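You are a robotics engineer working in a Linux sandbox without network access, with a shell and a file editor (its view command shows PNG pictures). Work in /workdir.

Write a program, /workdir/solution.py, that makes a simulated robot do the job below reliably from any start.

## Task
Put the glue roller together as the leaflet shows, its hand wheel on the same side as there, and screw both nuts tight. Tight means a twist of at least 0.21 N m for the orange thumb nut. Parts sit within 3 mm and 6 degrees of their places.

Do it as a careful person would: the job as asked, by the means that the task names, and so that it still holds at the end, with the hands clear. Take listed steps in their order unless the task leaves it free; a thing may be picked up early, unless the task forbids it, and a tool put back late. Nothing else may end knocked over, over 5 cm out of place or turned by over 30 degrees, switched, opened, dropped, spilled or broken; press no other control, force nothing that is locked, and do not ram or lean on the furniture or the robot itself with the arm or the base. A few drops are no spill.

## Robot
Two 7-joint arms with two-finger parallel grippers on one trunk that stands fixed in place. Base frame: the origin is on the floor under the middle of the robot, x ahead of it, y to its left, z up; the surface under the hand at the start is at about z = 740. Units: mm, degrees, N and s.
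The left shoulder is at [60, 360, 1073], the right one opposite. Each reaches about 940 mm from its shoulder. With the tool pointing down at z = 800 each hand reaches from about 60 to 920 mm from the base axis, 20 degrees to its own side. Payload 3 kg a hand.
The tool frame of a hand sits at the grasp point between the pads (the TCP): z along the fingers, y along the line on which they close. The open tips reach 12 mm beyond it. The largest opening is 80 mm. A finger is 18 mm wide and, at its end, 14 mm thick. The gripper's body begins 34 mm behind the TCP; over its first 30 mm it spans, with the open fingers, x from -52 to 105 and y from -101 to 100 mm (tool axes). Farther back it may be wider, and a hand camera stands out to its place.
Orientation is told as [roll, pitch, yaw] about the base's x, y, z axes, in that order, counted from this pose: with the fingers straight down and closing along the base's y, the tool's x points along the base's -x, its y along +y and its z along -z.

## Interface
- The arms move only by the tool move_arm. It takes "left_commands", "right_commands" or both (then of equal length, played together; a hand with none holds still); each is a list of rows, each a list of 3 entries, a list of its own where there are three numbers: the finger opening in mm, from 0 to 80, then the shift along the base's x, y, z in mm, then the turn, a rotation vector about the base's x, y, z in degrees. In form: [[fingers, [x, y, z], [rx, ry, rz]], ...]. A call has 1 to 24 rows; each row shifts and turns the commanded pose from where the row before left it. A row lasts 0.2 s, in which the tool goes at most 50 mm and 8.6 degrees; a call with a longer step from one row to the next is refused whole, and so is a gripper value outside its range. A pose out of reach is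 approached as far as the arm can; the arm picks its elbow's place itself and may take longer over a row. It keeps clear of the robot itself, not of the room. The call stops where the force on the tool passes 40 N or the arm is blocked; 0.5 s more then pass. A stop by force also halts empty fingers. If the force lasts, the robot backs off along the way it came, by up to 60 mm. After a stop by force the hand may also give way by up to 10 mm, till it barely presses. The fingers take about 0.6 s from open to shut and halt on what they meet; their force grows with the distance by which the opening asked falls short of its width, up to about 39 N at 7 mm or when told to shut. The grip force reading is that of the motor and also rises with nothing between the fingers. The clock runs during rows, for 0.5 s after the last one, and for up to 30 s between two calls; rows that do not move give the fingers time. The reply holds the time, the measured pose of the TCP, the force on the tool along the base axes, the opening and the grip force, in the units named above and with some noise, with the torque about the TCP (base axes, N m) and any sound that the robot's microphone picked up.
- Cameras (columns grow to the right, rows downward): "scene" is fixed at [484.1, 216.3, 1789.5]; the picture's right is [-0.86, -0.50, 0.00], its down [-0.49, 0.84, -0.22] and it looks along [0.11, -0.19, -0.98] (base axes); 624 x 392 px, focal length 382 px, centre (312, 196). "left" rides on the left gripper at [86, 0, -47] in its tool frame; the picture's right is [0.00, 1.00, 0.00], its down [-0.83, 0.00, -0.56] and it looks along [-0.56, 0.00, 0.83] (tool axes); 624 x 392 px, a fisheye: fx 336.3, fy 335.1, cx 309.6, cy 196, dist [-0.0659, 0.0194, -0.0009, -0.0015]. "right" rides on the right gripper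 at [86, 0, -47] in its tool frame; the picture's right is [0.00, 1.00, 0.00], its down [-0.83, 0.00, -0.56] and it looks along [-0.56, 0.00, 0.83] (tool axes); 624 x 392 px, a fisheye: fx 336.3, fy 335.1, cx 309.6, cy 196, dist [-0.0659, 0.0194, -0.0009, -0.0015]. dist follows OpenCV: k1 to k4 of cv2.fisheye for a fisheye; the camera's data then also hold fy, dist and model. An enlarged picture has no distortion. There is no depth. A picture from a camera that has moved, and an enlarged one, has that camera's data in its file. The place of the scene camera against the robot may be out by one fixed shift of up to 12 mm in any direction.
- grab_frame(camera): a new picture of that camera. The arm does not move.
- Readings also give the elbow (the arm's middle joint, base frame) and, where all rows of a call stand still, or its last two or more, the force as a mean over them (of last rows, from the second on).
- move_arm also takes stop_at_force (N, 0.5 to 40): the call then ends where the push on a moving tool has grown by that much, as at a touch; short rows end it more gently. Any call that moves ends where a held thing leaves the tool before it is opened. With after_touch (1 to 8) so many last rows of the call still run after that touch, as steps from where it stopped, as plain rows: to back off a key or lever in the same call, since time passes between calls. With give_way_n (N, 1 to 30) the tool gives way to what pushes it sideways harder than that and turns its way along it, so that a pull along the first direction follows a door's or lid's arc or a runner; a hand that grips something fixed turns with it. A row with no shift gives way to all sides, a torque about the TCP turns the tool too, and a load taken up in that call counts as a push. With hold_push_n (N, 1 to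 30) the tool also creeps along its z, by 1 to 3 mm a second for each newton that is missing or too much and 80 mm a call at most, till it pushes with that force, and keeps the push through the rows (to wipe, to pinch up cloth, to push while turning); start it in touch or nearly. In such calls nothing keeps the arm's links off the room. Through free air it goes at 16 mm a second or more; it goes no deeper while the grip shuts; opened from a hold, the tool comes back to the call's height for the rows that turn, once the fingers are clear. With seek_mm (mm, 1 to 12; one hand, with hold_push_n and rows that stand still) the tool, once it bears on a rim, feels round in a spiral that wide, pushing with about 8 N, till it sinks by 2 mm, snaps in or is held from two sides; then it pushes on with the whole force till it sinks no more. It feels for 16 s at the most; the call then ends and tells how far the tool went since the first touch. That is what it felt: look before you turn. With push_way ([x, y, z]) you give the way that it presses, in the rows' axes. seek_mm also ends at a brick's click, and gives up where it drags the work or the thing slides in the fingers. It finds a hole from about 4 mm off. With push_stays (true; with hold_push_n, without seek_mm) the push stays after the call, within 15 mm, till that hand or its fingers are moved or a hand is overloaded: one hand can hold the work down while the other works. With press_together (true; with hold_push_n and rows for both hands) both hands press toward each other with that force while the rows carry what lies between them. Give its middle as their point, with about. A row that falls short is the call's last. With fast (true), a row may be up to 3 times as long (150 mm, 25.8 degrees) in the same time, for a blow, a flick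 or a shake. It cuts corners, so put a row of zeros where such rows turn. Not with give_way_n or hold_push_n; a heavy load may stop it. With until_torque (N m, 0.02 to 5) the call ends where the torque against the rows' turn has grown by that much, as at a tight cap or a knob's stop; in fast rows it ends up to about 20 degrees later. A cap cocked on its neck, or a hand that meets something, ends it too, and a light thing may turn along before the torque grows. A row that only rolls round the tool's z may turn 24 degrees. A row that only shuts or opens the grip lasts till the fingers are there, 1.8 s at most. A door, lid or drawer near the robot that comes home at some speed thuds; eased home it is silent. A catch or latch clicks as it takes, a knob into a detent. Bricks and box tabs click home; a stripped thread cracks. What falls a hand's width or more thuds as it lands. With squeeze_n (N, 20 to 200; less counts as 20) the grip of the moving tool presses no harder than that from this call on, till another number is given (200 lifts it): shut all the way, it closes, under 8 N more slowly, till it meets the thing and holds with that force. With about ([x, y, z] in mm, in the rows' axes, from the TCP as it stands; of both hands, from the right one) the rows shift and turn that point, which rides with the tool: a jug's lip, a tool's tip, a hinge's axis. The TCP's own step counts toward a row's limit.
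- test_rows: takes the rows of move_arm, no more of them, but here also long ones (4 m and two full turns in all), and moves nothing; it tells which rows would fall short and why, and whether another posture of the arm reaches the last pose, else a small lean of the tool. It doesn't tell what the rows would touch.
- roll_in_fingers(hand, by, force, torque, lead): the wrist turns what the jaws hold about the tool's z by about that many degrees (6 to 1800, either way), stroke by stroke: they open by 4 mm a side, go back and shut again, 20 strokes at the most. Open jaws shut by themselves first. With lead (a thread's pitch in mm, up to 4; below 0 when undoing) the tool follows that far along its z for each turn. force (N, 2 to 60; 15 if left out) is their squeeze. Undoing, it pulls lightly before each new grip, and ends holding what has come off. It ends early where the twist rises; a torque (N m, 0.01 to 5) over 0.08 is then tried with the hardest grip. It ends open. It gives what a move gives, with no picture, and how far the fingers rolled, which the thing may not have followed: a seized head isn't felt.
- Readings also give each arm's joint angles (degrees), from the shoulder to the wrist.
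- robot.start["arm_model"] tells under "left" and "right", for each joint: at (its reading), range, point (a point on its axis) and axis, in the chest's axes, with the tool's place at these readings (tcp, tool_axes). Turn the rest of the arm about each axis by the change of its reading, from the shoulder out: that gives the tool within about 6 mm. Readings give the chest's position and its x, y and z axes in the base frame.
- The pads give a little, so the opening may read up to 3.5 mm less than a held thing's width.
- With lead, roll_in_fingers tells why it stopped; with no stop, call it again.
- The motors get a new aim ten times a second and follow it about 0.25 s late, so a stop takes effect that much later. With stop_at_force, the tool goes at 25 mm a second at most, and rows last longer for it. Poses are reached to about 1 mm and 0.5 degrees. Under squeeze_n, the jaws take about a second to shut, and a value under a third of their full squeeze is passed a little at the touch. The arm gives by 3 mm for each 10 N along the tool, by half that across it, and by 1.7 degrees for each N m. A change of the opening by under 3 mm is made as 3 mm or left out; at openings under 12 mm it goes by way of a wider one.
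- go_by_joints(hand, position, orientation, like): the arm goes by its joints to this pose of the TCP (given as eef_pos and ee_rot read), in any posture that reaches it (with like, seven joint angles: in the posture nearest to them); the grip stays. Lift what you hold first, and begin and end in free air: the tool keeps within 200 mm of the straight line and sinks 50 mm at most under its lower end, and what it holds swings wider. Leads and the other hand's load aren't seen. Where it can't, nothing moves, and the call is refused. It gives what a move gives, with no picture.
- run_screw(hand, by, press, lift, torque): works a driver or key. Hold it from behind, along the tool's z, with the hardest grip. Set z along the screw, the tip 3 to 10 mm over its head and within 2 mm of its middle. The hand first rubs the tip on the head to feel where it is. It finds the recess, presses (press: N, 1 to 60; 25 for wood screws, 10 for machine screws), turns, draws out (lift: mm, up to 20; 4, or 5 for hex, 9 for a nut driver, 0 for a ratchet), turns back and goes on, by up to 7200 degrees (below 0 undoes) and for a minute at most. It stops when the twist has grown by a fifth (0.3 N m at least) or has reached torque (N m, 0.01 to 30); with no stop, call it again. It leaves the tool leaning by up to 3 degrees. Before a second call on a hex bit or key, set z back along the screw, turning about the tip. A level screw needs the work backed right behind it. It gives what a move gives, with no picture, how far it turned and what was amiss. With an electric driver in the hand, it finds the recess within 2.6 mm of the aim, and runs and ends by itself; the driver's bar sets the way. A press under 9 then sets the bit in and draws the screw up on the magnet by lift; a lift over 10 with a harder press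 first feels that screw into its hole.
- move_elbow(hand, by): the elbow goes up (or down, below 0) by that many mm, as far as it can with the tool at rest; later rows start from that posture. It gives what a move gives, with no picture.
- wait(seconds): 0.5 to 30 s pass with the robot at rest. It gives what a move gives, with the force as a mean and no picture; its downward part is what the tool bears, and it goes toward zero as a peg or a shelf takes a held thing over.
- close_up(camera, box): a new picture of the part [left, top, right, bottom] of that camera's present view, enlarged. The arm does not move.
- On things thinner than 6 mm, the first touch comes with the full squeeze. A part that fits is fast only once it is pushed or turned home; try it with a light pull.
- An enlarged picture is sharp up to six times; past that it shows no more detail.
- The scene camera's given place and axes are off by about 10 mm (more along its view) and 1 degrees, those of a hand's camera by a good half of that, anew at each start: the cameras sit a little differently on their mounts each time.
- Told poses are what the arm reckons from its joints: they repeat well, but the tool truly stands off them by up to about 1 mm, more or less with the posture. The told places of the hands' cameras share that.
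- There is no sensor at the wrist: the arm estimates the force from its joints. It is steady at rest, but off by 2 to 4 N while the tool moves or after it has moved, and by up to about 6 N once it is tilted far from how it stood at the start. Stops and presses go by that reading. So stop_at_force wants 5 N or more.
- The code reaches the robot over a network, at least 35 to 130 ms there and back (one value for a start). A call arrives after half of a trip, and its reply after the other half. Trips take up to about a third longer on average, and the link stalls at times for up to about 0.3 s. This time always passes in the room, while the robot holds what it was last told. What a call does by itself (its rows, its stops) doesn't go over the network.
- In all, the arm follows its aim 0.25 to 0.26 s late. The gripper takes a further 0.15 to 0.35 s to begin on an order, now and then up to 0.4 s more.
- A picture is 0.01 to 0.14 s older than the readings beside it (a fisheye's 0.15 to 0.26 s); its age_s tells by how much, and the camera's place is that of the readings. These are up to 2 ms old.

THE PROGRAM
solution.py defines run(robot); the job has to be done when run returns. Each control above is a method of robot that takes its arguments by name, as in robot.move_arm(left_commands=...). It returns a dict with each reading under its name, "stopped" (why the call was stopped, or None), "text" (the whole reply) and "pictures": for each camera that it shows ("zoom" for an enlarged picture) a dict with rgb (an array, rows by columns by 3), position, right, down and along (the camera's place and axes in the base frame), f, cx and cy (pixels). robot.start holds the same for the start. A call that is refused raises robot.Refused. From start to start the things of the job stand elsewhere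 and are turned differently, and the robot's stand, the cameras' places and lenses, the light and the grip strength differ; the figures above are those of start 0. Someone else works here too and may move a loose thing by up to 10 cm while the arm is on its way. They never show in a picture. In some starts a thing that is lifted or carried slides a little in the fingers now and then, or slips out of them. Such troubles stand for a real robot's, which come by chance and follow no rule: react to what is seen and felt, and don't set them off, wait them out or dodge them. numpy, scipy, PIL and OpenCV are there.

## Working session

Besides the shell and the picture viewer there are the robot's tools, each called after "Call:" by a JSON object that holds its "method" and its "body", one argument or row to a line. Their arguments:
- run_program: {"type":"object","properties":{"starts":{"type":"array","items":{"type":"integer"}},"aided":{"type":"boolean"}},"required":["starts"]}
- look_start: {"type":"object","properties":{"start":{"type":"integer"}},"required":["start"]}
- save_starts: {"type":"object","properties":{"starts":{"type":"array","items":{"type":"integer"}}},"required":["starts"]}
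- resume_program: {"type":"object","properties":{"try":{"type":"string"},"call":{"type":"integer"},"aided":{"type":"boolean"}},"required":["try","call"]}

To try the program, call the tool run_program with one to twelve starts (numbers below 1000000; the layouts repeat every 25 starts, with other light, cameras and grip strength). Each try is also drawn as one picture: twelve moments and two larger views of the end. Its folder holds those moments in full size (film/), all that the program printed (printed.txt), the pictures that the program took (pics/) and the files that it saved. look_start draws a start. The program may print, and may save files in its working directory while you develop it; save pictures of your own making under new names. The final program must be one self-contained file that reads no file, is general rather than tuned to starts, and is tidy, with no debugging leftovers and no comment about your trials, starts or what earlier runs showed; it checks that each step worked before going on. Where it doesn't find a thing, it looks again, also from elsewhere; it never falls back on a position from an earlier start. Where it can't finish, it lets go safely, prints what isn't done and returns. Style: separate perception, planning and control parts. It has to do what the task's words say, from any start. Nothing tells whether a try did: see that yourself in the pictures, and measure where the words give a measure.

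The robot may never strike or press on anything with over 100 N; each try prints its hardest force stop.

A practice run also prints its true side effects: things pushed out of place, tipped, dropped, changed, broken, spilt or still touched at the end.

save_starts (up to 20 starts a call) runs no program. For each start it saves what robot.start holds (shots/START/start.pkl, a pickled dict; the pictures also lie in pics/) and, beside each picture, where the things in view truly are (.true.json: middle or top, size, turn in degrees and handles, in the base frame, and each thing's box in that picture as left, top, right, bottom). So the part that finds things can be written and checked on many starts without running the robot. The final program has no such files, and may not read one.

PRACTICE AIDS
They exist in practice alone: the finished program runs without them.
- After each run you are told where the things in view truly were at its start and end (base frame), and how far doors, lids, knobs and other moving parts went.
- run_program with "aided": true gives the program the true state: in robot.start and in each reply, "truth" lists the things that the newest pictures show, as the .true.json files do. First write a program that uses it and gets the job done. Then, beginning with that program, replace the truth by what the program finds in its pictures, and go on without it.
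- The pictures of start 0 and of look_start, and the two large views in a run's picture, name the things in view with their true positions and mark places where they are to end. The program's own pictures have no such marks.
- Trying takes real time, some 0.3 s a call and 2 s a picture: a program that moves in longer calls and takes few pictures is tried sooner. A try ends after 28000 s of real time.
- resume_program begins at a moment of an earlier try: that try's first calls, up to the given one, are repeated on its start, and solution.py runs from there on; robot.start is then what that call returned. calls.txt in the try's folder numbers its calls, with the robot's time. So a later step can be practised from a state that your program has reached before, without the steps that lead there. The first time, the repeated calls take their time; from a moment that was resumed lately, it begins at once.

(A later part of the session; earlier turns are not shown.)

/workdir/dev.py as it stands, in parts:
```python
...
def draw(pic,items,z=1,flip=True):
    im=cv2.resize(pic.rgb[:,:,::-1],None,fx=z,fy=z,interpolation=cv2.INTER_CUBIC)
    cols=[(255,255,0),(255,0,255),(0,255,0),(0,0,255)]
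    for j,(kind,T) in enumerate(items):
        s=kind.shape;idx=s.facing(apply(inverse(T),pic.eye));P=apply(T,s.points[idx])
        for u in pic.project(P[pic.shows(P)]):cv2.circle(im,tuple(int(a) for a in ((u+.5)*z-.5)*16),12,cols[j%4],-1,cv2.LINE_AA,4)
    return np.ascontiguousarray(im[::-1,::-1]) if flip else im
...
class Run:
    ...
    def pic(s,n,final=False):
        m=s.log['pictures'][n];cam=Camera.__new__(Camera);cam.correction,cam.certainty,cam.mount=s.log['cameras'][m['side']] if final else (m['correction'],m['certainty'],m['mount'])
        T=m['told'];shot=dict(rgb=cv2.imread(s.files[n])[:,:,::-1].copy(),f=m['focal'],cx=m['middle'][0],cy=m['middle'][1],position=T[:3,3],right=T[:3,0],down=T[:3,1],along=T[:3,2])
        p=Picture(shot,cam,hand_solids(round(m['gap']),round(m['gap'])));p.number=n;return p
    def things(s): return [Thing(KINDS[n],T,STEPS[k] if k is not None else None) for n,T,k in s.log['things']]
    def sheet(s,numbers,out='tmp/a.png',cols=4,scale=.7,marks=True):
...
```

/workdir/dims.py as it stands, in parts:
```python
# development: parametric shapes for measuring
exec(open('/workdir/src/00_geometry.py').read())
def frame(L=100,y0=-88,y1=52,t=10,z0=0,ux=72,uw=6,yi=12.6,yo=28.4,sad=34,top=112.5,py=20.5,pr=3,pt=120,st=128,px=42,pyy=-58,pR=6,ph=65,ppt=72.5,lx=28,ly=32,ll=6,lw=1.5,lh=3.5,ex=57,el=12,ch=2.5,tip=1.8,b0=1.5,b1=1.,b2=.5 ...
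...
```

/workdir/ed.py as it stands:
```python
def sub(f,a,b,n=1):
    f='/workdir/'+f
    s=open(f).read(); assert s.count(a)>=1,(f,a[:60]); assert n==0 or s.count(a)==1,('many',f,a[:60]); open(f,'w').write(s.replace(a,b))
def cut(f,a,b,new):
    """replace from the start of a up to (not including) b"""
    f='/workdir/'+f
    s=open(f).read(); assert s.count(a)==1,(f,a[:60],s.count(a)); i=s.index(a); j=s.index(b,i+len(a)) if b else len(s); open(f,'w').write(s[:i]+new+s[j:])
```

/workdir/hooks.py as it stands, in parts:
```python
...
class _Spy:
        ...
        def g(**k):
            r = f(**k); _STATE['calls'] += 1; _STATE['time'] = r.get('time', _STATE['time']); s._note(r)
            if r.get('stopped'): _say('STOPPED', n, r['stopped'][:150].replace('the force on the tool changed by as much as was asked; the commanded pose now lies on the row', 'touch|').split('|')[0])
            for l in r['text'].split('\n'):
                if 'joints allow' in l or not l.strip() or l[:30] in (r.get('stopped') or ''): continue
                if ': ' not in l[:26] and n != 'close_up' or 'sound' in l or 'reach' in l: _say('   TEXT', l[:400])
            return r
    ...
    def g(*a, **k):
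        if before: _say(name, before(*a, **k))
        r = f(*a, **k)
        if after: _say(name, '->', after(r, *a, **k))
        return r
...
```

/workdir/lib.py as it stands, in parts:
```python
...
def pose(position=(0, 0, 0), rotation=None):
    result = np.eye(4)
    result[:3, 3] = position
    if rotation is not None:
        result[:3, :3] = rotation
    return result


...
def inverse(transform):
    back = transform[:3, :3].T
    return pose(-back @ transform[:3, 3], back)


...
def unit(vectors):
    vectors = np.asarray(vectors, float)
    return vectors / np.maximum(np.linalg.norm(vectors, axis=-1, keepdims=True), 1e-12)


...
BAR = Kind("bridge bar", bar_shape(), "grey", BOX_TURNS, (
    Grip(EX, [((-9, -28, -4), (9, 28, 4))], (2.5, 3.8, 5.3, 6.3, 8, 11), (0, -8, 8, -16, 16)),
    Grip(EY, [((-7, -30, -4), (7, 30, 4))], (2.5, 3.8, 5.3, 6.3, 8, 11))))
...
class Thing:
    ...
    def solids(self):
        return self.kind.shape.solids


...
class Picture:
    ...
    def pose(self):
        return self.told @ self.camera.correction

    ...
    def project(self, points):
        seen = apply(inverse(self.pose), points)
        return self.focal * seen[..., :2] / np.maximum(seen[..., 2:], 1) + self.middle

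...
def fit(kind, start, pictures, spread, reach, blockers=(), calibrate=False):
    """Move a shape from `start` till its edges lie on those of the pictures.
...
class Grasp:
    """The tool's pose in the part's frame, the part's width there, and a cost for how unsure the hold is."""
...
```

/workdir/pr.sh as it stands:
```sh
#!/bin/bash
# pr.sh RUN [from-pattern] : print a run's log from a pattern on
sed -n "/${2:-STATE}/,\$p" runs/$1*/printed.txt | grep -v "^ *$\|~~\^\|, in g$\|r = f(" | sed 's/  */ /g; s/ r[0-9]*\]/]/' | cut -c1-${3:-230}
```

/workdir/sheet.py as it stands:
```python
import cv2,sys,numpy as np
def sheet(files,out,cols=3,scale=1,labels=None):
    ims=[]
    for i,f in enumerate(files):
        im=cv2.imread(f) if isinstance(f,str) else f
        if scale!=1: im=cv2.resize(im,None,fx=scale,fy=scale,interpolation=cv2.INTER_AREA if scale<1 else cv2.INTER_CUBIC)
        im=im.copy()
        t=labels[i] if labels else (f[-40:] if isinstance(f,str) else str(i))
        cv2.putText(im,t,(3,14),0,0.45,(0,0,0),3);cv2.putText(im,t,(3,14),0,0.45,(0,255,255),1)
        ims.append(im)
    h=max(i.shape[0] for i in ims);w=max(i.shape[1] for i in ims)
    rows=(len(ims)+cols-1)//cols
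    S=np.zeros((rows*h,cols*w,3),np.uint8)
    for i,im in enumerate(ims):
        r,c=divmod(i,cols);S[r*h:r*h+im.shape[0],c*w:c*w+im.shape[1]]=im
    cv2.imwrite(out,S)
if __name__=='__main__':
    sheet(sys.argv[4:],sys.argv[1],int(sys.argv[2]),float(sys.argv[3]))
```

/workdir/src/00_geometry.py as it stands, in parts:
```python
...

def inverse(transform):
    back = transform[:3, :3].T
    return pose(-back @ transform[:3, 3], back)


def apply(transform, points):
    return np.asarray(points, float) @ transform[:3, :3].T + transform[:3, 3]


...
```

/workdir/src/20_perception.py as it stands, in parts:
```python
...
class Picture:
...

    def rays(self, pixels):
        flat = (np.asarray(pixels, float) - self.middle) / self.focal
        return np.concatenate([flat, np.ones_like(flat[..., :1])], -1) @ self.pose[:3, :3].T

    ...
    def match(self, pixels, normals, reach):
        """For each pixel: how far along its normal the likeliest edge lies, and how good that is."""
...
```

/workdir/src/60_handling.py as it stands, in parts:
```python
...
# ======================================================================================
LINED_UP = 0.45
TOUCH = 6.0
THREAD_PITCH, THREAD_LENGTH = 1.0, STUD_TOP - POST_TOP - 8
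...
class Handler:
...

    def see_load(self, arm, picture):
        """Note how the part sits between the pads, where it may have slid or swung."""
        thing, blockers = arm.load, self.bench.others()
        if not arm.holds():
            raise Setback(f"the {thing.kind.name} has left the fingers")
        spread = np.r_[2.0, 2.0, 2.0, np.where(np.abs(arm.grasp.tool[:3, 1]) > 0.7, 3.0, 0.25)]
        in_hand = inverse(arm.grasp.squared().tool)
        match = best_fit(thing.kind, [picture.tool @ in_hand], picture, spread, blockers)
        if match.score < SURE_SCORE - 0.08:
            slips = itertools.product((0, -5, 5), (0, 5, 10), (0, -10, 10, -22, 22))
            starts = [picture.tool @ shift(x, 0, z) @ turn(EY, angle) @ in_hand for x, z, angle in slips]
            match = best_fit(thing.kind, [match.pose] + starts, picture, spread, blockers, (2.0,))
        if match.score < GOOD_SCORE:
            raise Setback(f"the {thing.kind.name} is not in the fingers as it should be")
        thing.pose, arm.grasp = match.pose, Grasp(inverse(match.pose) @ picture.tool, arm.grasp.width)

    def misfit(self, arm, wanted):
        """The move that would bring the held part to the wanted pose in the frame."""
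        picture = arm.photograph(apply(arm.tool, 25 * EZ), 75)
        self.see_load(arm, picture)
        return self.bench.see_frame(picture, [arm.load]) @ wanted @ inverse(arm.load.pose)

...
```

```bash
cd /workdir && ./pr.sh 022_start0 "STATE step8" 200 | head -120
```

```text
[636 1141s] STATE step8
[636 1141s] take bridge bar [ 673. -253.4 752. ] right w18 tcp[ 0. 0. 12.5] lean 0 open 36 cost 2.1+0.7
[641 1155s] best bridge bar p[147] 0.78 seen 1.00 tint 0.87 [ 673.2 -254.4 752.4] [ -0.3 0.3 -154.9] n1 moved [0.2 1. 0.4] [-0.3 0.3 -0.1]
[645 1161s] take -> gap 16.6 F[-0.8 0.2 1.5] M[0.1 0.2 0.1] tcp[ 0.5 -0.1 12.9]
[649 1165s] best bridge bar p[148] 0.67 seen 0.90 tint 0.87 [ 672.4 -253.6 791.7] [ -0.2 0.1 -155.1] n1 moved [ 0.4 -0.6 0. ] [-0.1 -0. -0.3]
[649 1165s] pick_up -> gap 16.6 F[ 0.1 -0.1 0.2] M[0.2 0.2 0.1] tcp[ 0. 0.5 12.9] [ -0. -0. -89.7] x[-0.9 -0.4 -0. ]
[652 1170s] best bridge bar p[149] 0.75 seen 0.86 tint 0.77 [696.4 -0.5 898.4] [ -0.8 0. 121.3] n1 moved [-0.2 -0.6 -0.6] [-0.6 -0. -0.6]
[652 1170s] best frame p[149] 0.67 seen 0.41 tint 1.00 [657.9 60.9 739.7] [ -0. -0.1 121.8] n1 moved [-0. -0.5 -0.3] [-0. -0.1 0.2]
[652 1170s] misfit -> [ -0.3 0. -24. ] [-0.3 0.8 0.5]
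[656 1174s] best bridge bar p[150] 0.73 seen 0.89 tint 0.87 [696.8 0. 874.2] [ -0.2 -0.5 121.9] n1 moved [-0.1 -0.7 -0.6] [-0.4 -0. -0.4]
[656 1174s] best frame p[150] 0.66 seen 0.36 tint 0.90 [658.1 60.9 739.6] [ -0. -0.1 121.7] n1 moved [-0.1 -0.2 -0.4] [-0. -0.1 -0.1]
[656 1174s] misfit -> [-0.6 -0.6 0.2] [-0.4 -0. -0.2]
[659 1177s] best bridge bar p[151] 0.75 seen 0.91 tint 0.80 [696.5 -0.3 898.6] [ -0.5 -0. 121.9] n1 moved [-0.2 -0.5 -0.4] [-0.3 -0. -0.5]
[659 1177s] best frame p[151] 0.64 seen 0.41 tint 1.00 [658.1 61. 739.5] [ -0. -0.1 121.8] n1 moved [ 0.1 -0. -0.5] [-0. -0.1 0. ]
[659 1177s] misfit -> [ -0.4 -0.3 -24.1] [-0.2 0.5 -0.1]
[663 1181s] best bridge bar p[152] 0.72 seen 0.93 tint 0.83 [697.1 -0. 873.7] [ -0.7 0.1 121.8] n1 moved [-0.2 -1.3 -1. ] [-0.7 0.1 -0.1]
[663 1181s] best frame p[152] 0.67 seen 0.36 tint 1.00 [658.1 61.1 739.3] [ -0. -0.1 121.7] n1 moved [ 0.1 -0.1 -0.7] [-0. -0.1 -0. ]
[663 1181s] misfit -> [-1. -0.5 0.8] [-0.2 0.6 -0. ]
[666 1184s] best bridge bar p[153] 0.75 seen 0.91 tint 0.83 [696. -0.7 899.6] [ 0.4 -0.1 121.6] n1 moved [0.1 0.7 0.5] [ 0.3 -0. -0.3]
[666 1184s] best frame p[153] 0.65 seen 0.42 tint 0.90 [657.9 61.3 738.9] [ -0.1 -0.1 121.8] n1 moved [ 0.2 0.1 -1.1] [-0.1 -0.1 0. ]
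[666 1184s] misfit -> [ 0.3 -0.2 -24.5] [ 0.3 -0.4 0.2]
[670 1188s] best bridge bar p[154] 0.73 seen 0.92 tint 0.83 [697.1 -0.2 874.9] [ -0.5 0. 121.8] n1 moved [-0.1 -0.7 -0.6] [-0.4 0.1 -0.1]
[670 1188s] best frame p[154] 0.65 seen 0.37 tint 0.90 [658.3 61.7 738.6] [ -0. -0.1 121.7] n1 moved [ 0.1 -0.6 -1.4] [-0. -0.1 -0.1]
[670 1188s] misfit -> [-0.4 -0.6 0.4] [-0.1 0.5 -0.1]
[674 1191s] best bridge bar p[155] 0.73 seen 0.92 tint 0.80 [696.1 -0.9 874.6] [ -0. 0. 121.8] n1 moved [-0. 0. -0.] [-0. 0.1 -0.1]
[674 1191s] best frame p[155] 0.64 seen 0.34 tint 0.90 [658.2 62.4 738.6] [ -0. -0.2 121.7] n1 moved [ 0.7 -0.3 -1.4] [-0. -0.2 0. ]
[674 1191s] misfit -> [0.8 0.3 1.6] [ 0.2 0.1 -0.1]
Setback: the bridge bar could not be lined up.
[675 1193s] put_down bridge bar
[681 1208s] lower -> 15.0 left -2.5 F[-0.3 1.1 1.2]
[683 1211s] put_down -> [ 746.4 -159.6 806.4]
[687 1222s] search frame p[156] 0.68 seen 0.68 tint 0.85 [657. 60.5 740.2] [ 0. -0.1 121.6] 
[690 1229s] search frame p[157] 0.66 seen 0.52 tint 0.92 [657.1 60.4 740.6] [ 0. -0.1 121.7] 
[693 1234s] search frame p[158] 0.71 seen 0.56 tint 1.00 [657. 60.3 740.2] [ 0.1 -0. 121.7] 
[693 1234s] fit frame p[156, 157, 158] 0.68 seen 0.59 tint 0.90 [657. 60.4 740.1] [ 0. -0.1 121.7] moved [0. 0. 0.1] [ 0. -0.1 0. ]
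[693 1234s] calibrated [ 1.2 -0.6 1.2] [-0. 0.1 0.4] sd [0.4 0.2 0.2] [0. 0.1 0.1]
[693 1234s] patches 
[697 1245s] patches grey 745,-160 a739
[703 1254s] search bridge bar p[160, 161] 0.76 seen 1.00 tint 0.85 [ 746.9 -159.7 752.3] [ 0.3 -0. 30.1] 
[703 1254s] take bridge bar [ 746.9 -159.7 752. ] right w18 tcp[ 0. 0. 11.] lean 0 open 36 cost 1.7+1.1
[709 1272s] best bridge bar p[162] 0.89 seen 1.00 tint 0.87 [ 747.2 -159.8 751.9] [-0.1 -0. 30.1] n1 moved [ 0.2 -0.2 -0.1] [-0.1 -0. 0. ]
[713 1278s] take -> gap 16.6 F[-0.9 0.4 1. ] M[0.2 0.1 0.2] tcp[-0.6 0.7 10.9]
[717 1282s] best bridge bar p[163] 0.82 seen 0.81 tint 0.87 [ 747.4 -160.5 791.8] [-0.2 0.3 29.9] n1 moved [-0.6 -0.4 0.1] [-0.2 -0. -0.1]
[717 1282s] pick_up -> gap 16.6 F[-1.4 0.5 -0.4] M[ 0.1 -0.2 0.1] tcp[-0. 1.1 10.9] [ 0.1 0.1 -89.9] x[ 0.9 0.5 -0. ]
[720 1287s] best bridge bar p[164] 0.67 seen 0.84 tint 0.80 [697.9 -4.2 899.8] [ -0.4 -0.3 121.2] n1 moved [-0.1 -0.7 -0.6] [-0.5 -0. -0.3]
[720 1287s] best frame p[164] 0.35 seen 0.42 tint 1.00 [656.5 64.3 739.9] [ 0. 0.1 121.3] n1 moved [ 3.8 -1.7 -0.1] [ 0. 0.1 -0.4]
Setback: the frame is not where it was.
[721 1289s] put_down bridge bar
[727 1304s] lower -> 15.0 left 0.4 F[ 0.3 -0.3 0. ]
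[729 1307s] put_down -> [ 745.7 -157.9 806.8]
[733 1318s] search frame p[165] 0.65 seen 0.72 tint 0.85 [656.8 60.7 740. ] [ -0. -0.1 121.7] 
[736 1326s] search frame p[166] 0.69 seen 0.57 tint 0.92 [657. 60.5 740.5] [ 0. -0. 121.7] 
[739 1330s] search frame p[167] 0.66 seen 0.62 tint 0.92 [656.9 60.3 740.1] [ 0.1 -0.1 121.7] 
[739 1330s] fit frame p[165, 166, 167] 0.66 seen 0.64 tint 0.89 [656.9 60.5 740.1] [ 0. -0.1 121.7] moved [0. 0. 0.1] [ 0. -0.1 0. ]
[739 1330s] calibrated [ 1.1 -0.7 1.2] [-0. 0.2 0.4] sd [0.4 0.2 0.2] [0. 0.1 0.1]
[739 1330s] patches 
[744 1343s] patches grey 903,-62 a1412 | grey 747,-159 a909
[750 1353s] search bridge bar p[169, 170] 0.76 seen 1.00 tint 0.82 [ 744.8 -156.8 752.3] [ 0.2 0.1 30.2] 
[750 1353s] take bridge bar [ 744.8 -156.8 752. ] right w18 tcp[ 0. 0. 11.] lean 0 open 36 cost 1.7+1.1
[755 1364s] best bridge bar p[171] 0.91 seen 1.00 tint 0.83 [ 745.2 -156.5 751.9] [-0. -0.1 30.2] n1 moved [ 0.5 0.1 -0.1] [-0. -0.1 0.1]
[759 1370s] take -> gap 16.6 F[-1.1 1.2 1.3] M[ 0.1 -0. 0.3] tcp[-0.9 -1.1 11.1]
[763 1374s] best bridge bar p[172] 0.80 seen 0.82 tint 0.87 [ 745. -156.9 791.5] [-0.3 0.1 29.7] n1 moved [-0.9 -0.8 -0.2] [-0.3 -0. -0.5]
[763 1374s] pick_up -> gap 16.6 F[-1.8 1.4 0.8] M[-0.1 -0.1 -0. ] tcp[-0. -0.3 11.2] [ 0.1 0.1 -89.5] x[ 0.9 0.5 -0. ]
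[766 1380s] best bridge bar p[173] 0.72 seen 0.87 tint 0.80 [700.1 -7.7 900. ] [ -0.4 -0.3 121.7] n1 moved [-0.3 -1. -0.9] [-0.7 -0. -0.6]
[766 1380s] best frame p[173] 0.24 seen 0.40 tint 0.70 [662.4 60. 740. ] [ -0. 0. 120.9] n1 moved [-3.7 -5. -0. ] [-0. 0. -0.8]
Setback: the frame is not where it was.
[767 1381s] put_down bridge bar
[773 1396s] lower -> 15.0 left 0.5 F[0. 1. 0.7]
[775 1400s] put_down -> [ 720.8 -169.3 807. ]
[779 1411s] search frame p[174] 0.67 seen 0.72 tint 0.71 [656.8 60.4 739.7] [ 0. -0.1 121.7] 
[782 1418s] search frame p[175] 0.66 seen 0.54 tint 0.73 [657. 60.4 740.4] [ 0. -0.1 121.7] 
[785 1422s] search frame p[176] 0.61 seen 0.68 tint 0.85 [657. 60.6 739.8] [ 0.1 -0.1 121.7] 
[785 1422s] fit frame p[174, 175, 176] 0.64 seen 0.65 tint 0.76 [657. 60.5 740. ] [ 0. -0.1 121.7] moved [ 0. -0. -0.] [ 0. -0.1 -0. ]
[785 1422s] calibrated [ 1.1 -0.6 1.2] [-0. 0.2 0.4] sd [0.4 0.1 0.2] [0. 0.1 0.1]
[785 1422s] patches 
[789 1433s] patches grey 719,-167 a969
[795 1443s] search bridge bar p[178, 179] 0.88 seen 1.00 tint 0.87 [ 720.8 -168.6 752.4] [ -0.1 0.4 -150.1] 
[795 1443s] take bridge bar [ 720.8 -168.6 752. ] right w18 tcp[ 0. 0. 11.] lean 0 open 36 cost 1.7+1.1
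[800 1453s] best bridge bar p[180] 0.80 seen 1.00 tint 0.83 [ 721. -169.1 752.3] [ -0.4 0.4 -150.3] n1 moved [-0. 0.5 0.3] [-0.4 0.4 -0.1]
[804 1459s] take -> gap 16.6 F[-0.2 0. 2.2] M[0.1 0.1 0.2] tcp[ 0.2 0.9 10.9]
[808 1463s] best bridge bar p[181] 0.62 seen 0.91 tint 0.83 [ 720.8 -168.7 792.2] [ -0.2 0.1 -150.4] n1 moved [ 0.2 -0.2 -0.3] [-0.1 0. 0.1]
[808 1463s] pick_up -> gap 16.6 F[-0.1 -0.9 0.4] M[ 0.3 0.2 -0.1] tcp[-0. 1. 11.2] [ 0.3 0.3 -90.1] x[-0.9 -0.5 -0. ]
[811 1468s] best bridge bar p[182] 0.73 seen 0.91 tint 0.87 [705.4 -16.2 909.5] [ -1. -0.2 121. ] n1 moved [-0.4 -0.8 -0.9] [-0.8 -0. -0.5]
[811 1468s] best frame p[182] 0.14 seen 0.42 tint 0.64 [656.4 60.9 740.2] [ -0. 0.1 120.9] n1 moved [0.8 0.3 0.2] [-0. 0.1 -0.7]
Setback: the frame is not where it was.
[812 1470s] put_down bridge bar
[818 1483s] lower -> 15.0 left -0.3 F[-0.7 0.2 -0.5]
[820 1487s] put_down -> [ 670.8 -192.2 807.3]
[824 1497s] search frame p[183] 0.60 seen 0.80 tint 0.53 [657.3 60.5 739.5] [ -0. -0. 121.6] 
[827 1504s] search frame p[184] 0.59 seen 0.62 tint 0.67 [656.7 60.4 740.3] [ 0. -0.1 121.7] 
[830 1509s] search frame p[185] 0.60 seen 0.69 tint 0.63 [656.8 60.3 739.7] [ 0.1 -0.1 121.6] 
[830 1509s] fit frame p[183, 184, 185] 0.60 seen 0.71 tint 0.61 [657. 60.5 739.9] [ 0. -0.1 121.6] moved [ 0.1 -0. -0.1] [ 0. -0.1 0. ]
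[830 1509s] calibrated [ 1.1 -0.6 1.1] [-0. 0.2 0.4] sd [0.4 0.1 0.2] [0. 0.1 0.1]
[830 1509s] patches 
Setback: no free way leads there.
[834 1514s] search frame p[186] 0.53 seen 0.90 tint 0.52 [656.6 59.7 739.1] [ 0.1 -0.1 121.8] 
[837 1518s] search frame p[187] 0.54 seen 0.47 tint 0.25 [656.5 60.6 740.3] [ 0.1 -0.1 121.8] 
[840 1522s] search frame p[188] 0.61 seen 0.79 tint 0.58 [656.7 60.3 739.9] [ 0.2 -0.1 121.5] 
[843 1527s] search frame p[189] 0.51 seen 1.00 tint 0.30 [657.1 60.2 739.5] [ -0. -0.1 121.7] 
[846 1530s] search frame p[190] 0.55 seen 0.95 tint 0.50 [656.5 60.5 739.7] [ -0. -0.1 121.7] 
[849 1535s] search frame p[191] 0.60 seen 0.45 tint 0.47 [656.4 60.2 739.3] [ 0.1 -0.1 121.8] 
[852 1540s] search frame p[192] 0.56 seen 0.94 tint 0.48 [657.2 60. 739. ] [ -0.1 -0. 121.7] 
Setback: the frame is not where it was.
[855 1543s] search frame p[193] 0.55 seen 0.95 tint 0.56 [656.8 60.6 739.7] [ -0. -0.1 121.7] 
[858 1547s] search frame p[194] 0.60 seen 0.45 tint 0.47 [656.5 60.1 739.4] [ 0. -0.1 121.8] 
[861 1552s] search frame p[195] 0.56 seen 0.94 tint 0.44 [657.4 60. 739. ] [ -0. -0. 121.7] 
[864 1556s] search frame p[196] 0.52 seen 1.00 tint 0.30 [657.3 60.5 739.5] [ -0. -0.1 121.7] 
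Setback: the frame is not where it was.
Setback: no free way leads there.
Setback: no free way leads there.
Setback: no free way leads there.
Traceback (most recent call last):
 File "solution.py", line 2378, in run
 job.persist(partial(job.advance, step), 10 if '_BLOB' not in globals() else 6)
 File "solution.py", line 2156, in persist
 raise Setback("too many tries")
<run_path>.Setback: too many tries
Setback: no free way leads there.
[864 1556s] left 5
```

```bash
cd /workdir && cat > tmp/t.py <<'E'
from dev import *
for n in (0,1,3):
    r=Run(f'022_start{n}')
    print(n,[(k,f"{np.linalg.det([t for t in s['things'] if t[0]=='frame'][0][1][:3,:3])-1:.0e}") for k,s in r.log['states'].items()], np.linalg.det(r.things()[0].pose))
r=Run('022_start0')
ims=[]
for n in (148,149,150,152):
    ev=[e for e in r.events if n in e['pictures'] and e.get('kind')=='bridge bar'][-1]
    p=r.pic(n);im=draw(p,[(BAR,ev['pose'])],2);c=p.project(ev['pose'][None,:3,3])[0]*2;h,w=im.shape[:2];c=(int(w-c[0]),int(h-c[1]))
    ims.append(im[max(c[1]-200,0):c[1]+200,max(c[0]-300,0):c[0]+300])
sheet(ims,'tmp/a.png',2,1,['148','149','150','152'])
E
./py tmp/t.py
```

```text
0 [('surveyed', '2e-16'), ('dragged', '3e-15'), ('step0', '3e-13'), ('step1', '3e-12'), ('step2', '2e-11'), ('step3', '2e-10'), ('step4', '2e-08'), ('step5', '2e-07'), ('step6', '1e-06'), ('step7', '9e-05'), ('step8', '7e-04')] 287.5506179910677
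1 [('surveyed', '3e-15'), ('dragged', '2e-15'), ('step0', '2e-14'), ('step1', '1e-13'), ('step2', '1e-12'), ('step3', '9e-12'), ('step4', '7e-11'), ('step5', '5e-06'), ('step6', '4e-05'), ('step7', '6e-04'), ('step8', '5e-03'), ('step9', '4e-02')] 143.60349980368966
3 [('surveyed', '-3e-16'), ('dragged', '2e-16'), ('step0', '2e-15'), ('step1', '2e-14'), ('step2', '2e-13'), ('step3', '2e-12'), ('step4', '2e-11'), ('step5', '2e-10'), ('step6', '1e-09'), ('step7', '2e-08'), ('step8', '2e-07'), ('step9', '3e-06'), ('step10', '4e-05'), ('step11', '3e-04'), ('step12', '3e-03'), ('step13', '2e-02')] 1.020931514313569
```

View /workdir/tmp/a.png

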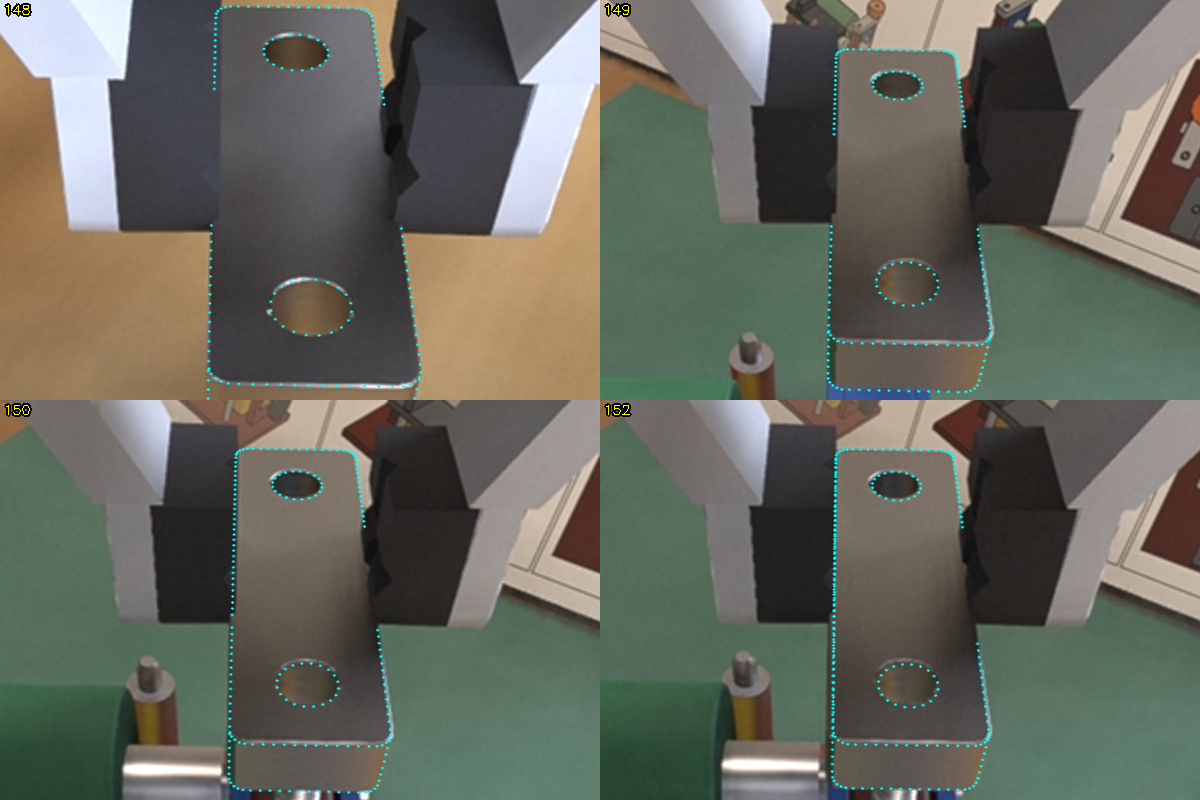

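```bash
cd /workdir && cat ed.py && cat > tmp/t.py <<'E'
from dev import *
import lib
def held(name,kind):
    r=Run(name);out=[]
    for e in r.events:
        if e.get('kind')==kind.name and e['what']=='best' and 'n1 ' in e['note']:
            m=r.log['pictures'][e['pictures'][0]]
            if m['gap']<20 and m['gap']>10: out.append(e)
    return r,out
for name in ('022_start0','022_start1','022_start3'):
    r,ev=held(name,BAR)
    for e in ev[:14]:
        p=r.pic(e['pictures'][0]);g=inverse(e['pose'])@p.tool
        sight=unit(e['pose'][:3,3]-p.eye);res=[]
        for d in (-3,-2,-1,0,1,2):
            st=pose(d*sight)@e['pose']
            m=fit(BAR,st,[p],np.r_[2.,2,2,3,.25,.25],0.5)
            res.append(f"{(inverse(m.pose)@p.tool)[2,3]:.1f}:{m.score:.2f}")
        print(name,p.number,g[:3,3],f"{e['score']:.2f}",' '.join(res))
E
./py tmp/t.py; grep -h "take -> gap 16" runs/022_start[013]/printed.txt | cut -c1-120
```

```text
def sub(f,a,b,n=1):
    f='/workdir/'+f
    s=open(f).read(); assert s.count(a)>=1,(f,a[:60]); assert n==0 or s.count(a)==1,('many',f,a[:60]); open(f,'w').write(s.replace(a,b))
def cut(f,a,b,new):
    """replace from the start of a up to (not including) b"""
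    f='/workdir/'+f
    s=open(f).read(); assert s.count(a)==1,(f,a[:60],s.count(a)); i=s.index(a); j=s.index(b,i+len(a)) if b else len(s); open(f,'w').write(s[:i]+new+s[j:])
022_start0 148 [ 0.02  0.51 12.87] 0.67 12.8:0.72 12.8:0.72 12.9:0.72 12.8:0.72 12.8:0.73 12.9:0.72
022_start0 149 [ 0.17  0.96 13.51] 0.75 13.3:0.75 13.5:0.77 13.6:0.78 13.7:0.77 13.9:0.77 14.1:0.75
022_start0 150 [ 0.3   1.6  14.12] 0.73 13.2:0.73 13.3:0.73 13.4:0.74 14.3:0.73 15.2:0.71 15.9:0.68
022_start0 151 [ 0.49  2.01 14.55] 0.75 13.9:0.78 14.1:0.77 14.3:0.77 14.5:0.75 14.8:0.74 14.9:0.74
022_start0 152 [ 0.68  3.09 15.61] 0.72 15.4:0.74 15.5:0.73 15.6:0.72 15.7:0.73 15.8:0.72 16.0:0.72
022_start0 153 [ 0.6   2.49 15.04] 0.75 14.4:0.75 14.8:0.75 14.9:0.75 15.1:0.75 15.2:0.74 15.3:0.74
022_start0 154 [ 0.7   3.12 15.66] 0.73 15.4:0.73 15.4:0.73 15.6:0.73 15.7:0.73 15.8:0.73 16.0:0.72
022_start0 155 [ 0.69  3.11 15.68] 0.73 15.3:0.72 15.4:0.72 15.6:0.72 15.6:0.73 15.7:0.72 15.9:0.72
022_start0 163 [-0.02  1.08 10.85] 0.82 10.7:0.82 10.8:0.81 10.8:0.81 10.9:0.81 10.9:0.79 11.0:0.79
022_start0 164 [ 0.09  1.65 11.46] 0.67 11.3:0.68 11.4:0.68 11.5:0.68 11.5:0.67 11.6:0.67 12.5:0.69
022_start0 172 [-0.03 -0.32 11.25] 0.80 11.2:0.82 11.2:0.82 11.2:0.82 11.3:0.82 11.3:0.81 11.4:0.81
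022_start0 173 [ 0.25  0.55 12.17] 0.72 11.7:0.71 12.0:0.73 12.2:0.74 12.3:0.73 12.7:0.72 13.1:0.71
022_start0 181 [-0.01  1.04 11.22] 0.62 11.2:0.68 11.2:0.66 11.2:0.68 11.2:0.68 11.3:0.67 11.3:0.66
022_start0 182 [ 0.35  1.68 12.14] 0.73 12.0:0.73 12.1:0.73 12.2:0.72 12.3:0.72 12.4:0.72 12.5:0.72
022_start1 132 [ 0.18  0.53 12.18] 0.79 12.0:0.83 12.1:0.83 12.1:0.83 12.1:0.83 12.2:0.83 12.2:0.83
022_start1 133 [ 0.14  0.68 12.14] 0.77 12.3:0.78 12.4:0.78 12.4:0.78 12.2:0.77 12.2:0.77 12.3:0.78
022_start1 134 [ 0.14  0.79 12.24] 0.80 12.4:0.79 12.4:0.78 12.4:0.80 12.2:0.81 12.3:0.81 12.4:0.79
022_start1 137 [ 0.01 20.48 10.73] 0.75 10.6:0.73 10.7:0.74 10.7:0.74 10.7:0.74 10.8:0.75 10.8:0.75
022_start1 138 [ 0.06 20.52 10.9 ] 0.64 10.7:0.63 10.8:0.64 10.9:0.64 10.9:0.65 11.0:0.66 11.0:0.66
022_start1 139 [ 0.1  20.29 10.83] 0.70 10.7:0.70 10.7:0.70 10.8:0.70 10.8:0.70 10.8:0.70 10.9:0.70
022_start1 140 [ 0.1  20.47 10.9 ] 0.63 10.8:0.64 10.8:0.64 10.8:0.64 10.9:0.64 10.9:0.64 11.0:0.65
022_start1 141 [ 0.1  20.51 10.9 ] 0.64 10.7:0.64 10.8:0.64 10.8:0.64 10.9:0.65 10.9:0.66 11.0:0.66
022_start1 149 [ 0.13 -0.2  11.29] 0.78 11.1:0.78 11.2:0.78 11.2:0.78 11.2:0.79 11.3:0.78 11.4:0.77
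022_start1 150 [ 0.16 -0.   11.3 ] 0.78 11.5:0.77 11.5:0.77 11.3:0.78 11.3:0.78 11.3:0.79 11.4:0.79
022_start1 158 [ 0.17  1.5  11.54] 0.76 11.5:0.77 11.5:0.78 11.5:0.79 11.5:0.79 11.6:0.80 11.6:0.81
022_start3 135 [-0.1   0.21 12.25] 0.75 12.2:0.76 12.2:0.76 12.2:0.76 12.2:0.76 12.3:0.75 12.3:0.75
022_start3 136 [-0.16  0.05 12.16] 0.83 12.1:0.84 12.1:0.84 12.2:0.84 12.2:0.83 12.2:0.84 12.2:0.83
022_start3 137 [-0.14  0.17 12.27] 0.81 12.2:0.82 12.3:0.82 12.3:0.82 12.3:0.82 12.3:0.81 12.3:0.82
022_start3 138 [-0.15  0.19 12.31] 0.82 12.2:0.82 12.3:0.82 12.3:0.82 12.3:0.82 12.3:0.82 12.3:0.81
[645 1161s r714] take -> gap 16.6 F[-0.8  0.2  1.5] M[0.1 0.2 0.1] tcp[ 0.5 -0.1 12.9]
[713 1278s r772] take -> gap 16.6 F[-0.9  0.4  1. ] M[0.2 0.1 0.2] tcp[-0.6  0.7 10.9]
[759 1370s r818] take -> gap 16.6 F[-1.1  1.2  1.3] M[ 0.1 -0.   0.3] tcp[-0.9 -1.1 11.1]
[804 1459s r864] take -> gap 16.6 F[-0.2  0.   2.2] M[0.1 0.1 0.2] tcp[ 0.2  0.9 10.9]
[573 949s r671] take -> gap 16.7 F[ 0.  -2.2  3. ] M[ 0.3  0.1 -0.1] tcp[ 0.5  0.4 12.6]
[656 1075s r740] take -> gap 16.7 F[-1.1 -1.3  3.1] M[ 0.3 -0.2  0.1] tcp[-0.5  0.4 11.5]
[699 1148s r779] take -> gap 16.7 F[-0.5 -2.5  2. ] M[ 0.3 -0.1 -0.1] tcp[ 0.6  0.  11.5]
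[559 998s r677] take -> gap 16.8 F[-1.4 -0.7  2. ] M[ 0.1 -0.3 -0. ] tcp[ 0.6 -0.1 12.3]
```

```bash
cd /workdir && cat > tmp/e.py <<'E'
from ed import *
cut('src/00_geometry.py','def inverse(transform):','def apply(','''inverse = np.linalg.inv


''')
sub('src/20_perception.py','''    def rays(self, pixels):''','''    def apparent_move(self, points, a, b):
        """How far across the sight these points of a thing move at most, between two of its poses."""
        before, after = apply(a, points), apply(b, points)
        return float(np.linalg.norm(np.cross(after - before, unit(before - self.eye)), axis=1).max())

    def rays(self, pixels):''')
sub('src/60_handling.py','''        thing.pose, arm.grasp = match.pose, Grasp(inverse(match.pose) @ picture.tool, arm.grasp.width)
''','''        thing.pose = picture.tool @ inverse(arm.grasp.tool)
        if picture.apparent_move(thing.solids.corners, thing.pose, match.pose) > least_slip:
            thing.pose, arm.grasp = match.pose, Grasp(inverse(match.pose) @ picture.tool, arm.grasp.width)
''')
sub('src/60_handling.py','def see_load(self, arm, picture):','def see_load(self, arm, picture, least_slip=0.0):')
sub('src/60_handling.py','''        self.see_load(arm, picture)
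''','''        self.see_load(arm, picture, LEAST_SLIP)
''')
sub('src/60_handling.py','LINED_UP = 0.45\n','LINED_UP, LEAST_SLIP = 0.45, 0.6\n')
E
./py tmp/e.py; ./pr.sh 022_start1 "STATE step4" 175 | sed -n '1,62p' | grep -v "best frame"; grep -A400 "^$(grep -h 'STATE step4' runs/022_start1/printed.txt | sed 's/^\[\([0-9]*\).*/\1/') " runs/022_start1/moves.txt | sed 's/  */ /g; s/the force on the tool changed.*/TOUCH/' | cut -c1-220 | sed -n '9,30p'
```

```text
[339 600s] STATE step4
[339 600s] take nylon bearing [ 801.9 -151.4 766.4] right w19 tcp[ 0. 13.6 19.9] lean 0 open 37 cost 0.9+0.5
[344 610s] best nylon bearing p[90] 0.84 seen 1.00 tint 0.97 [ 801.8 -151.5 766.4] [ 19.5 0.1 144.6] n1 moved [-0. 0.1 -0. ] [-0.4 0.1 -0.1]
[348 615s] take -> gap 19.0 F[ 0.4 -3.8 3.2] M[0.5 0. 0. ] tcp[ 0.5 13.7 20.1]
[352 619s] best nylon bearing p[91] 0.82 seen 0.93 tint 0.97 [ 801.4 -151.6 807.2] [ 24.6 0. 144.6] n1 moved [0.2 0.5 0.4] [5.1 0.4 0. ]
[352 619s] pick_up -> gap 19.0 F[-0.8 -2.4 -0.4] M[ 0.3 -0.1 -0.2] tcp[ 0.2 14.9 18.5] [-19.3 -19.9 -88.6] x[-0.8 0.6 -0. ]
[355 624s] best nylon bearing p[92] 0.82 seen 0.94 tint 0.17 [590.6 -38.4 915.8] [ -0.2 0.1 -178.4] n1 moved [-0.2 -0. -0. ] [-0. 0.3 0. ]
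[355 624s] misfit -> [ -0.8 1.1 -38.3] [-0.4 0.1 -0.1]
[359 628s] best nylon bearing p[93] 0.83 seen 0.92 tint 0.30 [589.3 -36.1 877.5] [ 0.3 -0.1 -178.4] n1 moved [-0. -0.5 -0. ] [0. 0.2 0. ]
[359 628s] misfit -> [ 0.5 -1.3 -0.2] [ 0.2 -0.2 -0.1]
[363 631s] best nylon bearing p[94] 0.82 seen 0.92 tint 0.37 [589.9 -36.9 877.5] [ -0.1 0.1 -178.4] n1 moved [-0.1 -0.3 -0. ] [0.1 0.3 0. ]
[363 631s] misfit -> [-0.1 -0.4 -0.3] [-0.2 0. -0.1]
[363 631s] line_up -> nylon bearing lean 25 fall 5.0 open 29 cost 2.7 depth 59.3
[364 633s] STOPPED move_arm stopped in row 8 (right hand): touch
[366 635s] STOPPED move_arm stopped in row 2 (right hand): touch
[367 636s] STOPPED move_arm stopped in row 2 (right hand): touch
[367 636s] lower -> 59.3 left 54.8 F[ 0. -2.8 1.1]
[371 640s] best nylon bearing p[95] 0.80 seen 0.94 tint 0.10 [590.5 -37.2 917.1] [ -0.3 -0.4 -178.3] n1 moved [0. 0.1 0.6] [-0.2 -0. -0. ]
[371 640s] misfit -> [ -0.5 -0.2 -39.7] [-0.5 -0.4 -0.2]
[375 644s] best nylon bearing p[96] 0.83 seen 0.91 tint 0.23 [589.5 -36.8 877.1] [ -0.2 -0. -178.8] n1 moved [ 0.1 -0.6 0. ] [ 0. -0.1 -0. ]
[375 644s] misfit -> [ 0.2 -0.6 0.2] [-0.2 -0.1 0.4]
[379 647s] best nylon bearing p[97] 0.83 seen 0.92 tint 0.30 [589.3 -37.5 877. ] [ 0.5 0.2 -178.3] n1 moved [ 0. -0.3 -0. ] [ 0. -0.1 -0. ]
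[379 647s] misfit -> [ 0.5 -0.1 0.3] [ 0.5 0.2 -0.1]
[379 647s] line_up -> nylon bearing lean 25 fall 5.0 open 29 cost 2.5 depth 58.7
[381 651s] STOPPED move_arm stopped in row 6 (right hand): touch
[382 652s] STOPPED move_arm stopped in row 3 (right hand): touch
[382 652s] lower -> 58.7 left 39.1 F[-1.2 -1.1 2.3]
[386 656s] best nylon bearing p[98] 0.82 seen 0.92 tint 0.13 [589.8 -38.8 916. ] [ 0.4 0.2 -178.6] n1 moved [-0.1 0.3 -0.1] [ 0.1 -0. -0. ]
[386 656s] misfit -> [ 0.1 1.3 -38.5] [0.3 0.2 0. ]
[390 660s] best nylon bearing p[99] 0.84 seen 0.92 tint 0.20 [590.1 -37.4 877.8] [ -0.3 -0.1 -178.6] n1 moved [ 0. 0.1 -0. ] [-0.1 0. -0. ]
[390 660s] misfit -> [-0.5 -0.2 -0.6] [-0.3 -0.2 0.1]
[390 660s] line_up -> nylon bearing lean 25 fall 5.0 open 29 cost 2.6 depth 59.6
[391 663s] STOPPED move_arm stopped in row 8 (right hand): touch
[393 666s] STOPPED move_arm stopped in row 5 (right hand): touch
[394 667s] STOPPED move_arm stopped in row 3 (right hand): touch
[394 667s] lower -> 59.6 left 38.6 F[-1.9 -6.1 1.1]
[398 671s] best nylon bearing p[100] 0.83 seen 0.94 tint 0.23 [589.3 -38.5 915.8] [ 0.2 0. -178.6] n1 moved [-0. 0.7 -0.4] [ 0.2 -0. -0. ]
[398 671s] misfit -> [ 0.4 1.1 -38.6] [0. 0. 0.1]
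[402 676s] best nylon bearing p[101] 0.84 seen 0.91 tint 0.23 [589.8 -37.2 877.5] [ 0.2 -0.1 -178.6] n1 moved [ 0. -0.1 0. ] [ 0.1 -0.1 -0. ]
[402 676s] misfit -> [-0.2 -0.2 -0.1] [ 0.2 -0.2 0.1]
[402 676s] line_up -> nylon bearing lean 25 fall 5.0 open 29 cost 2.6 depth 59.1
[404 680s] STOPPED move_arm stopped in row 7 (right hand): touch
[405 681s] STOPPED move_arm stopped in row 2 (right hand): touch
[405 681s] lower -> 59.1 left 32.9 F[ 1. -3. 1.6]
Setback: the nylon bearing sticks on its way in.
[408 685s] put_down nylon bearing
[414 700s] STOPPED move_arm stopped in row 5 (right hand): touch
[415 702s] lower -> 15.0 left 1.6 F[ 0.3 -3. 7.9]
[417 705s] put_down -> [ 739.4 -278.9 825.7]
[420 710s] search frame p[102] 0.73 seen 0.85 tint 0.94 [662.2 -35.4 739.7] [ -0. 0.1 -178.4] 
[423 716s] search frame p[103] 0.77 seen 0.44 tint 0.57 [661.8 -35.6 740.1] [ 0. -0. -178.4] 
[426 721s] search frame p[104] 0.74 seen 0.71 tint 0.94 [661.9 -35.2 739.8] [ 0. 0. -178.5] 
```

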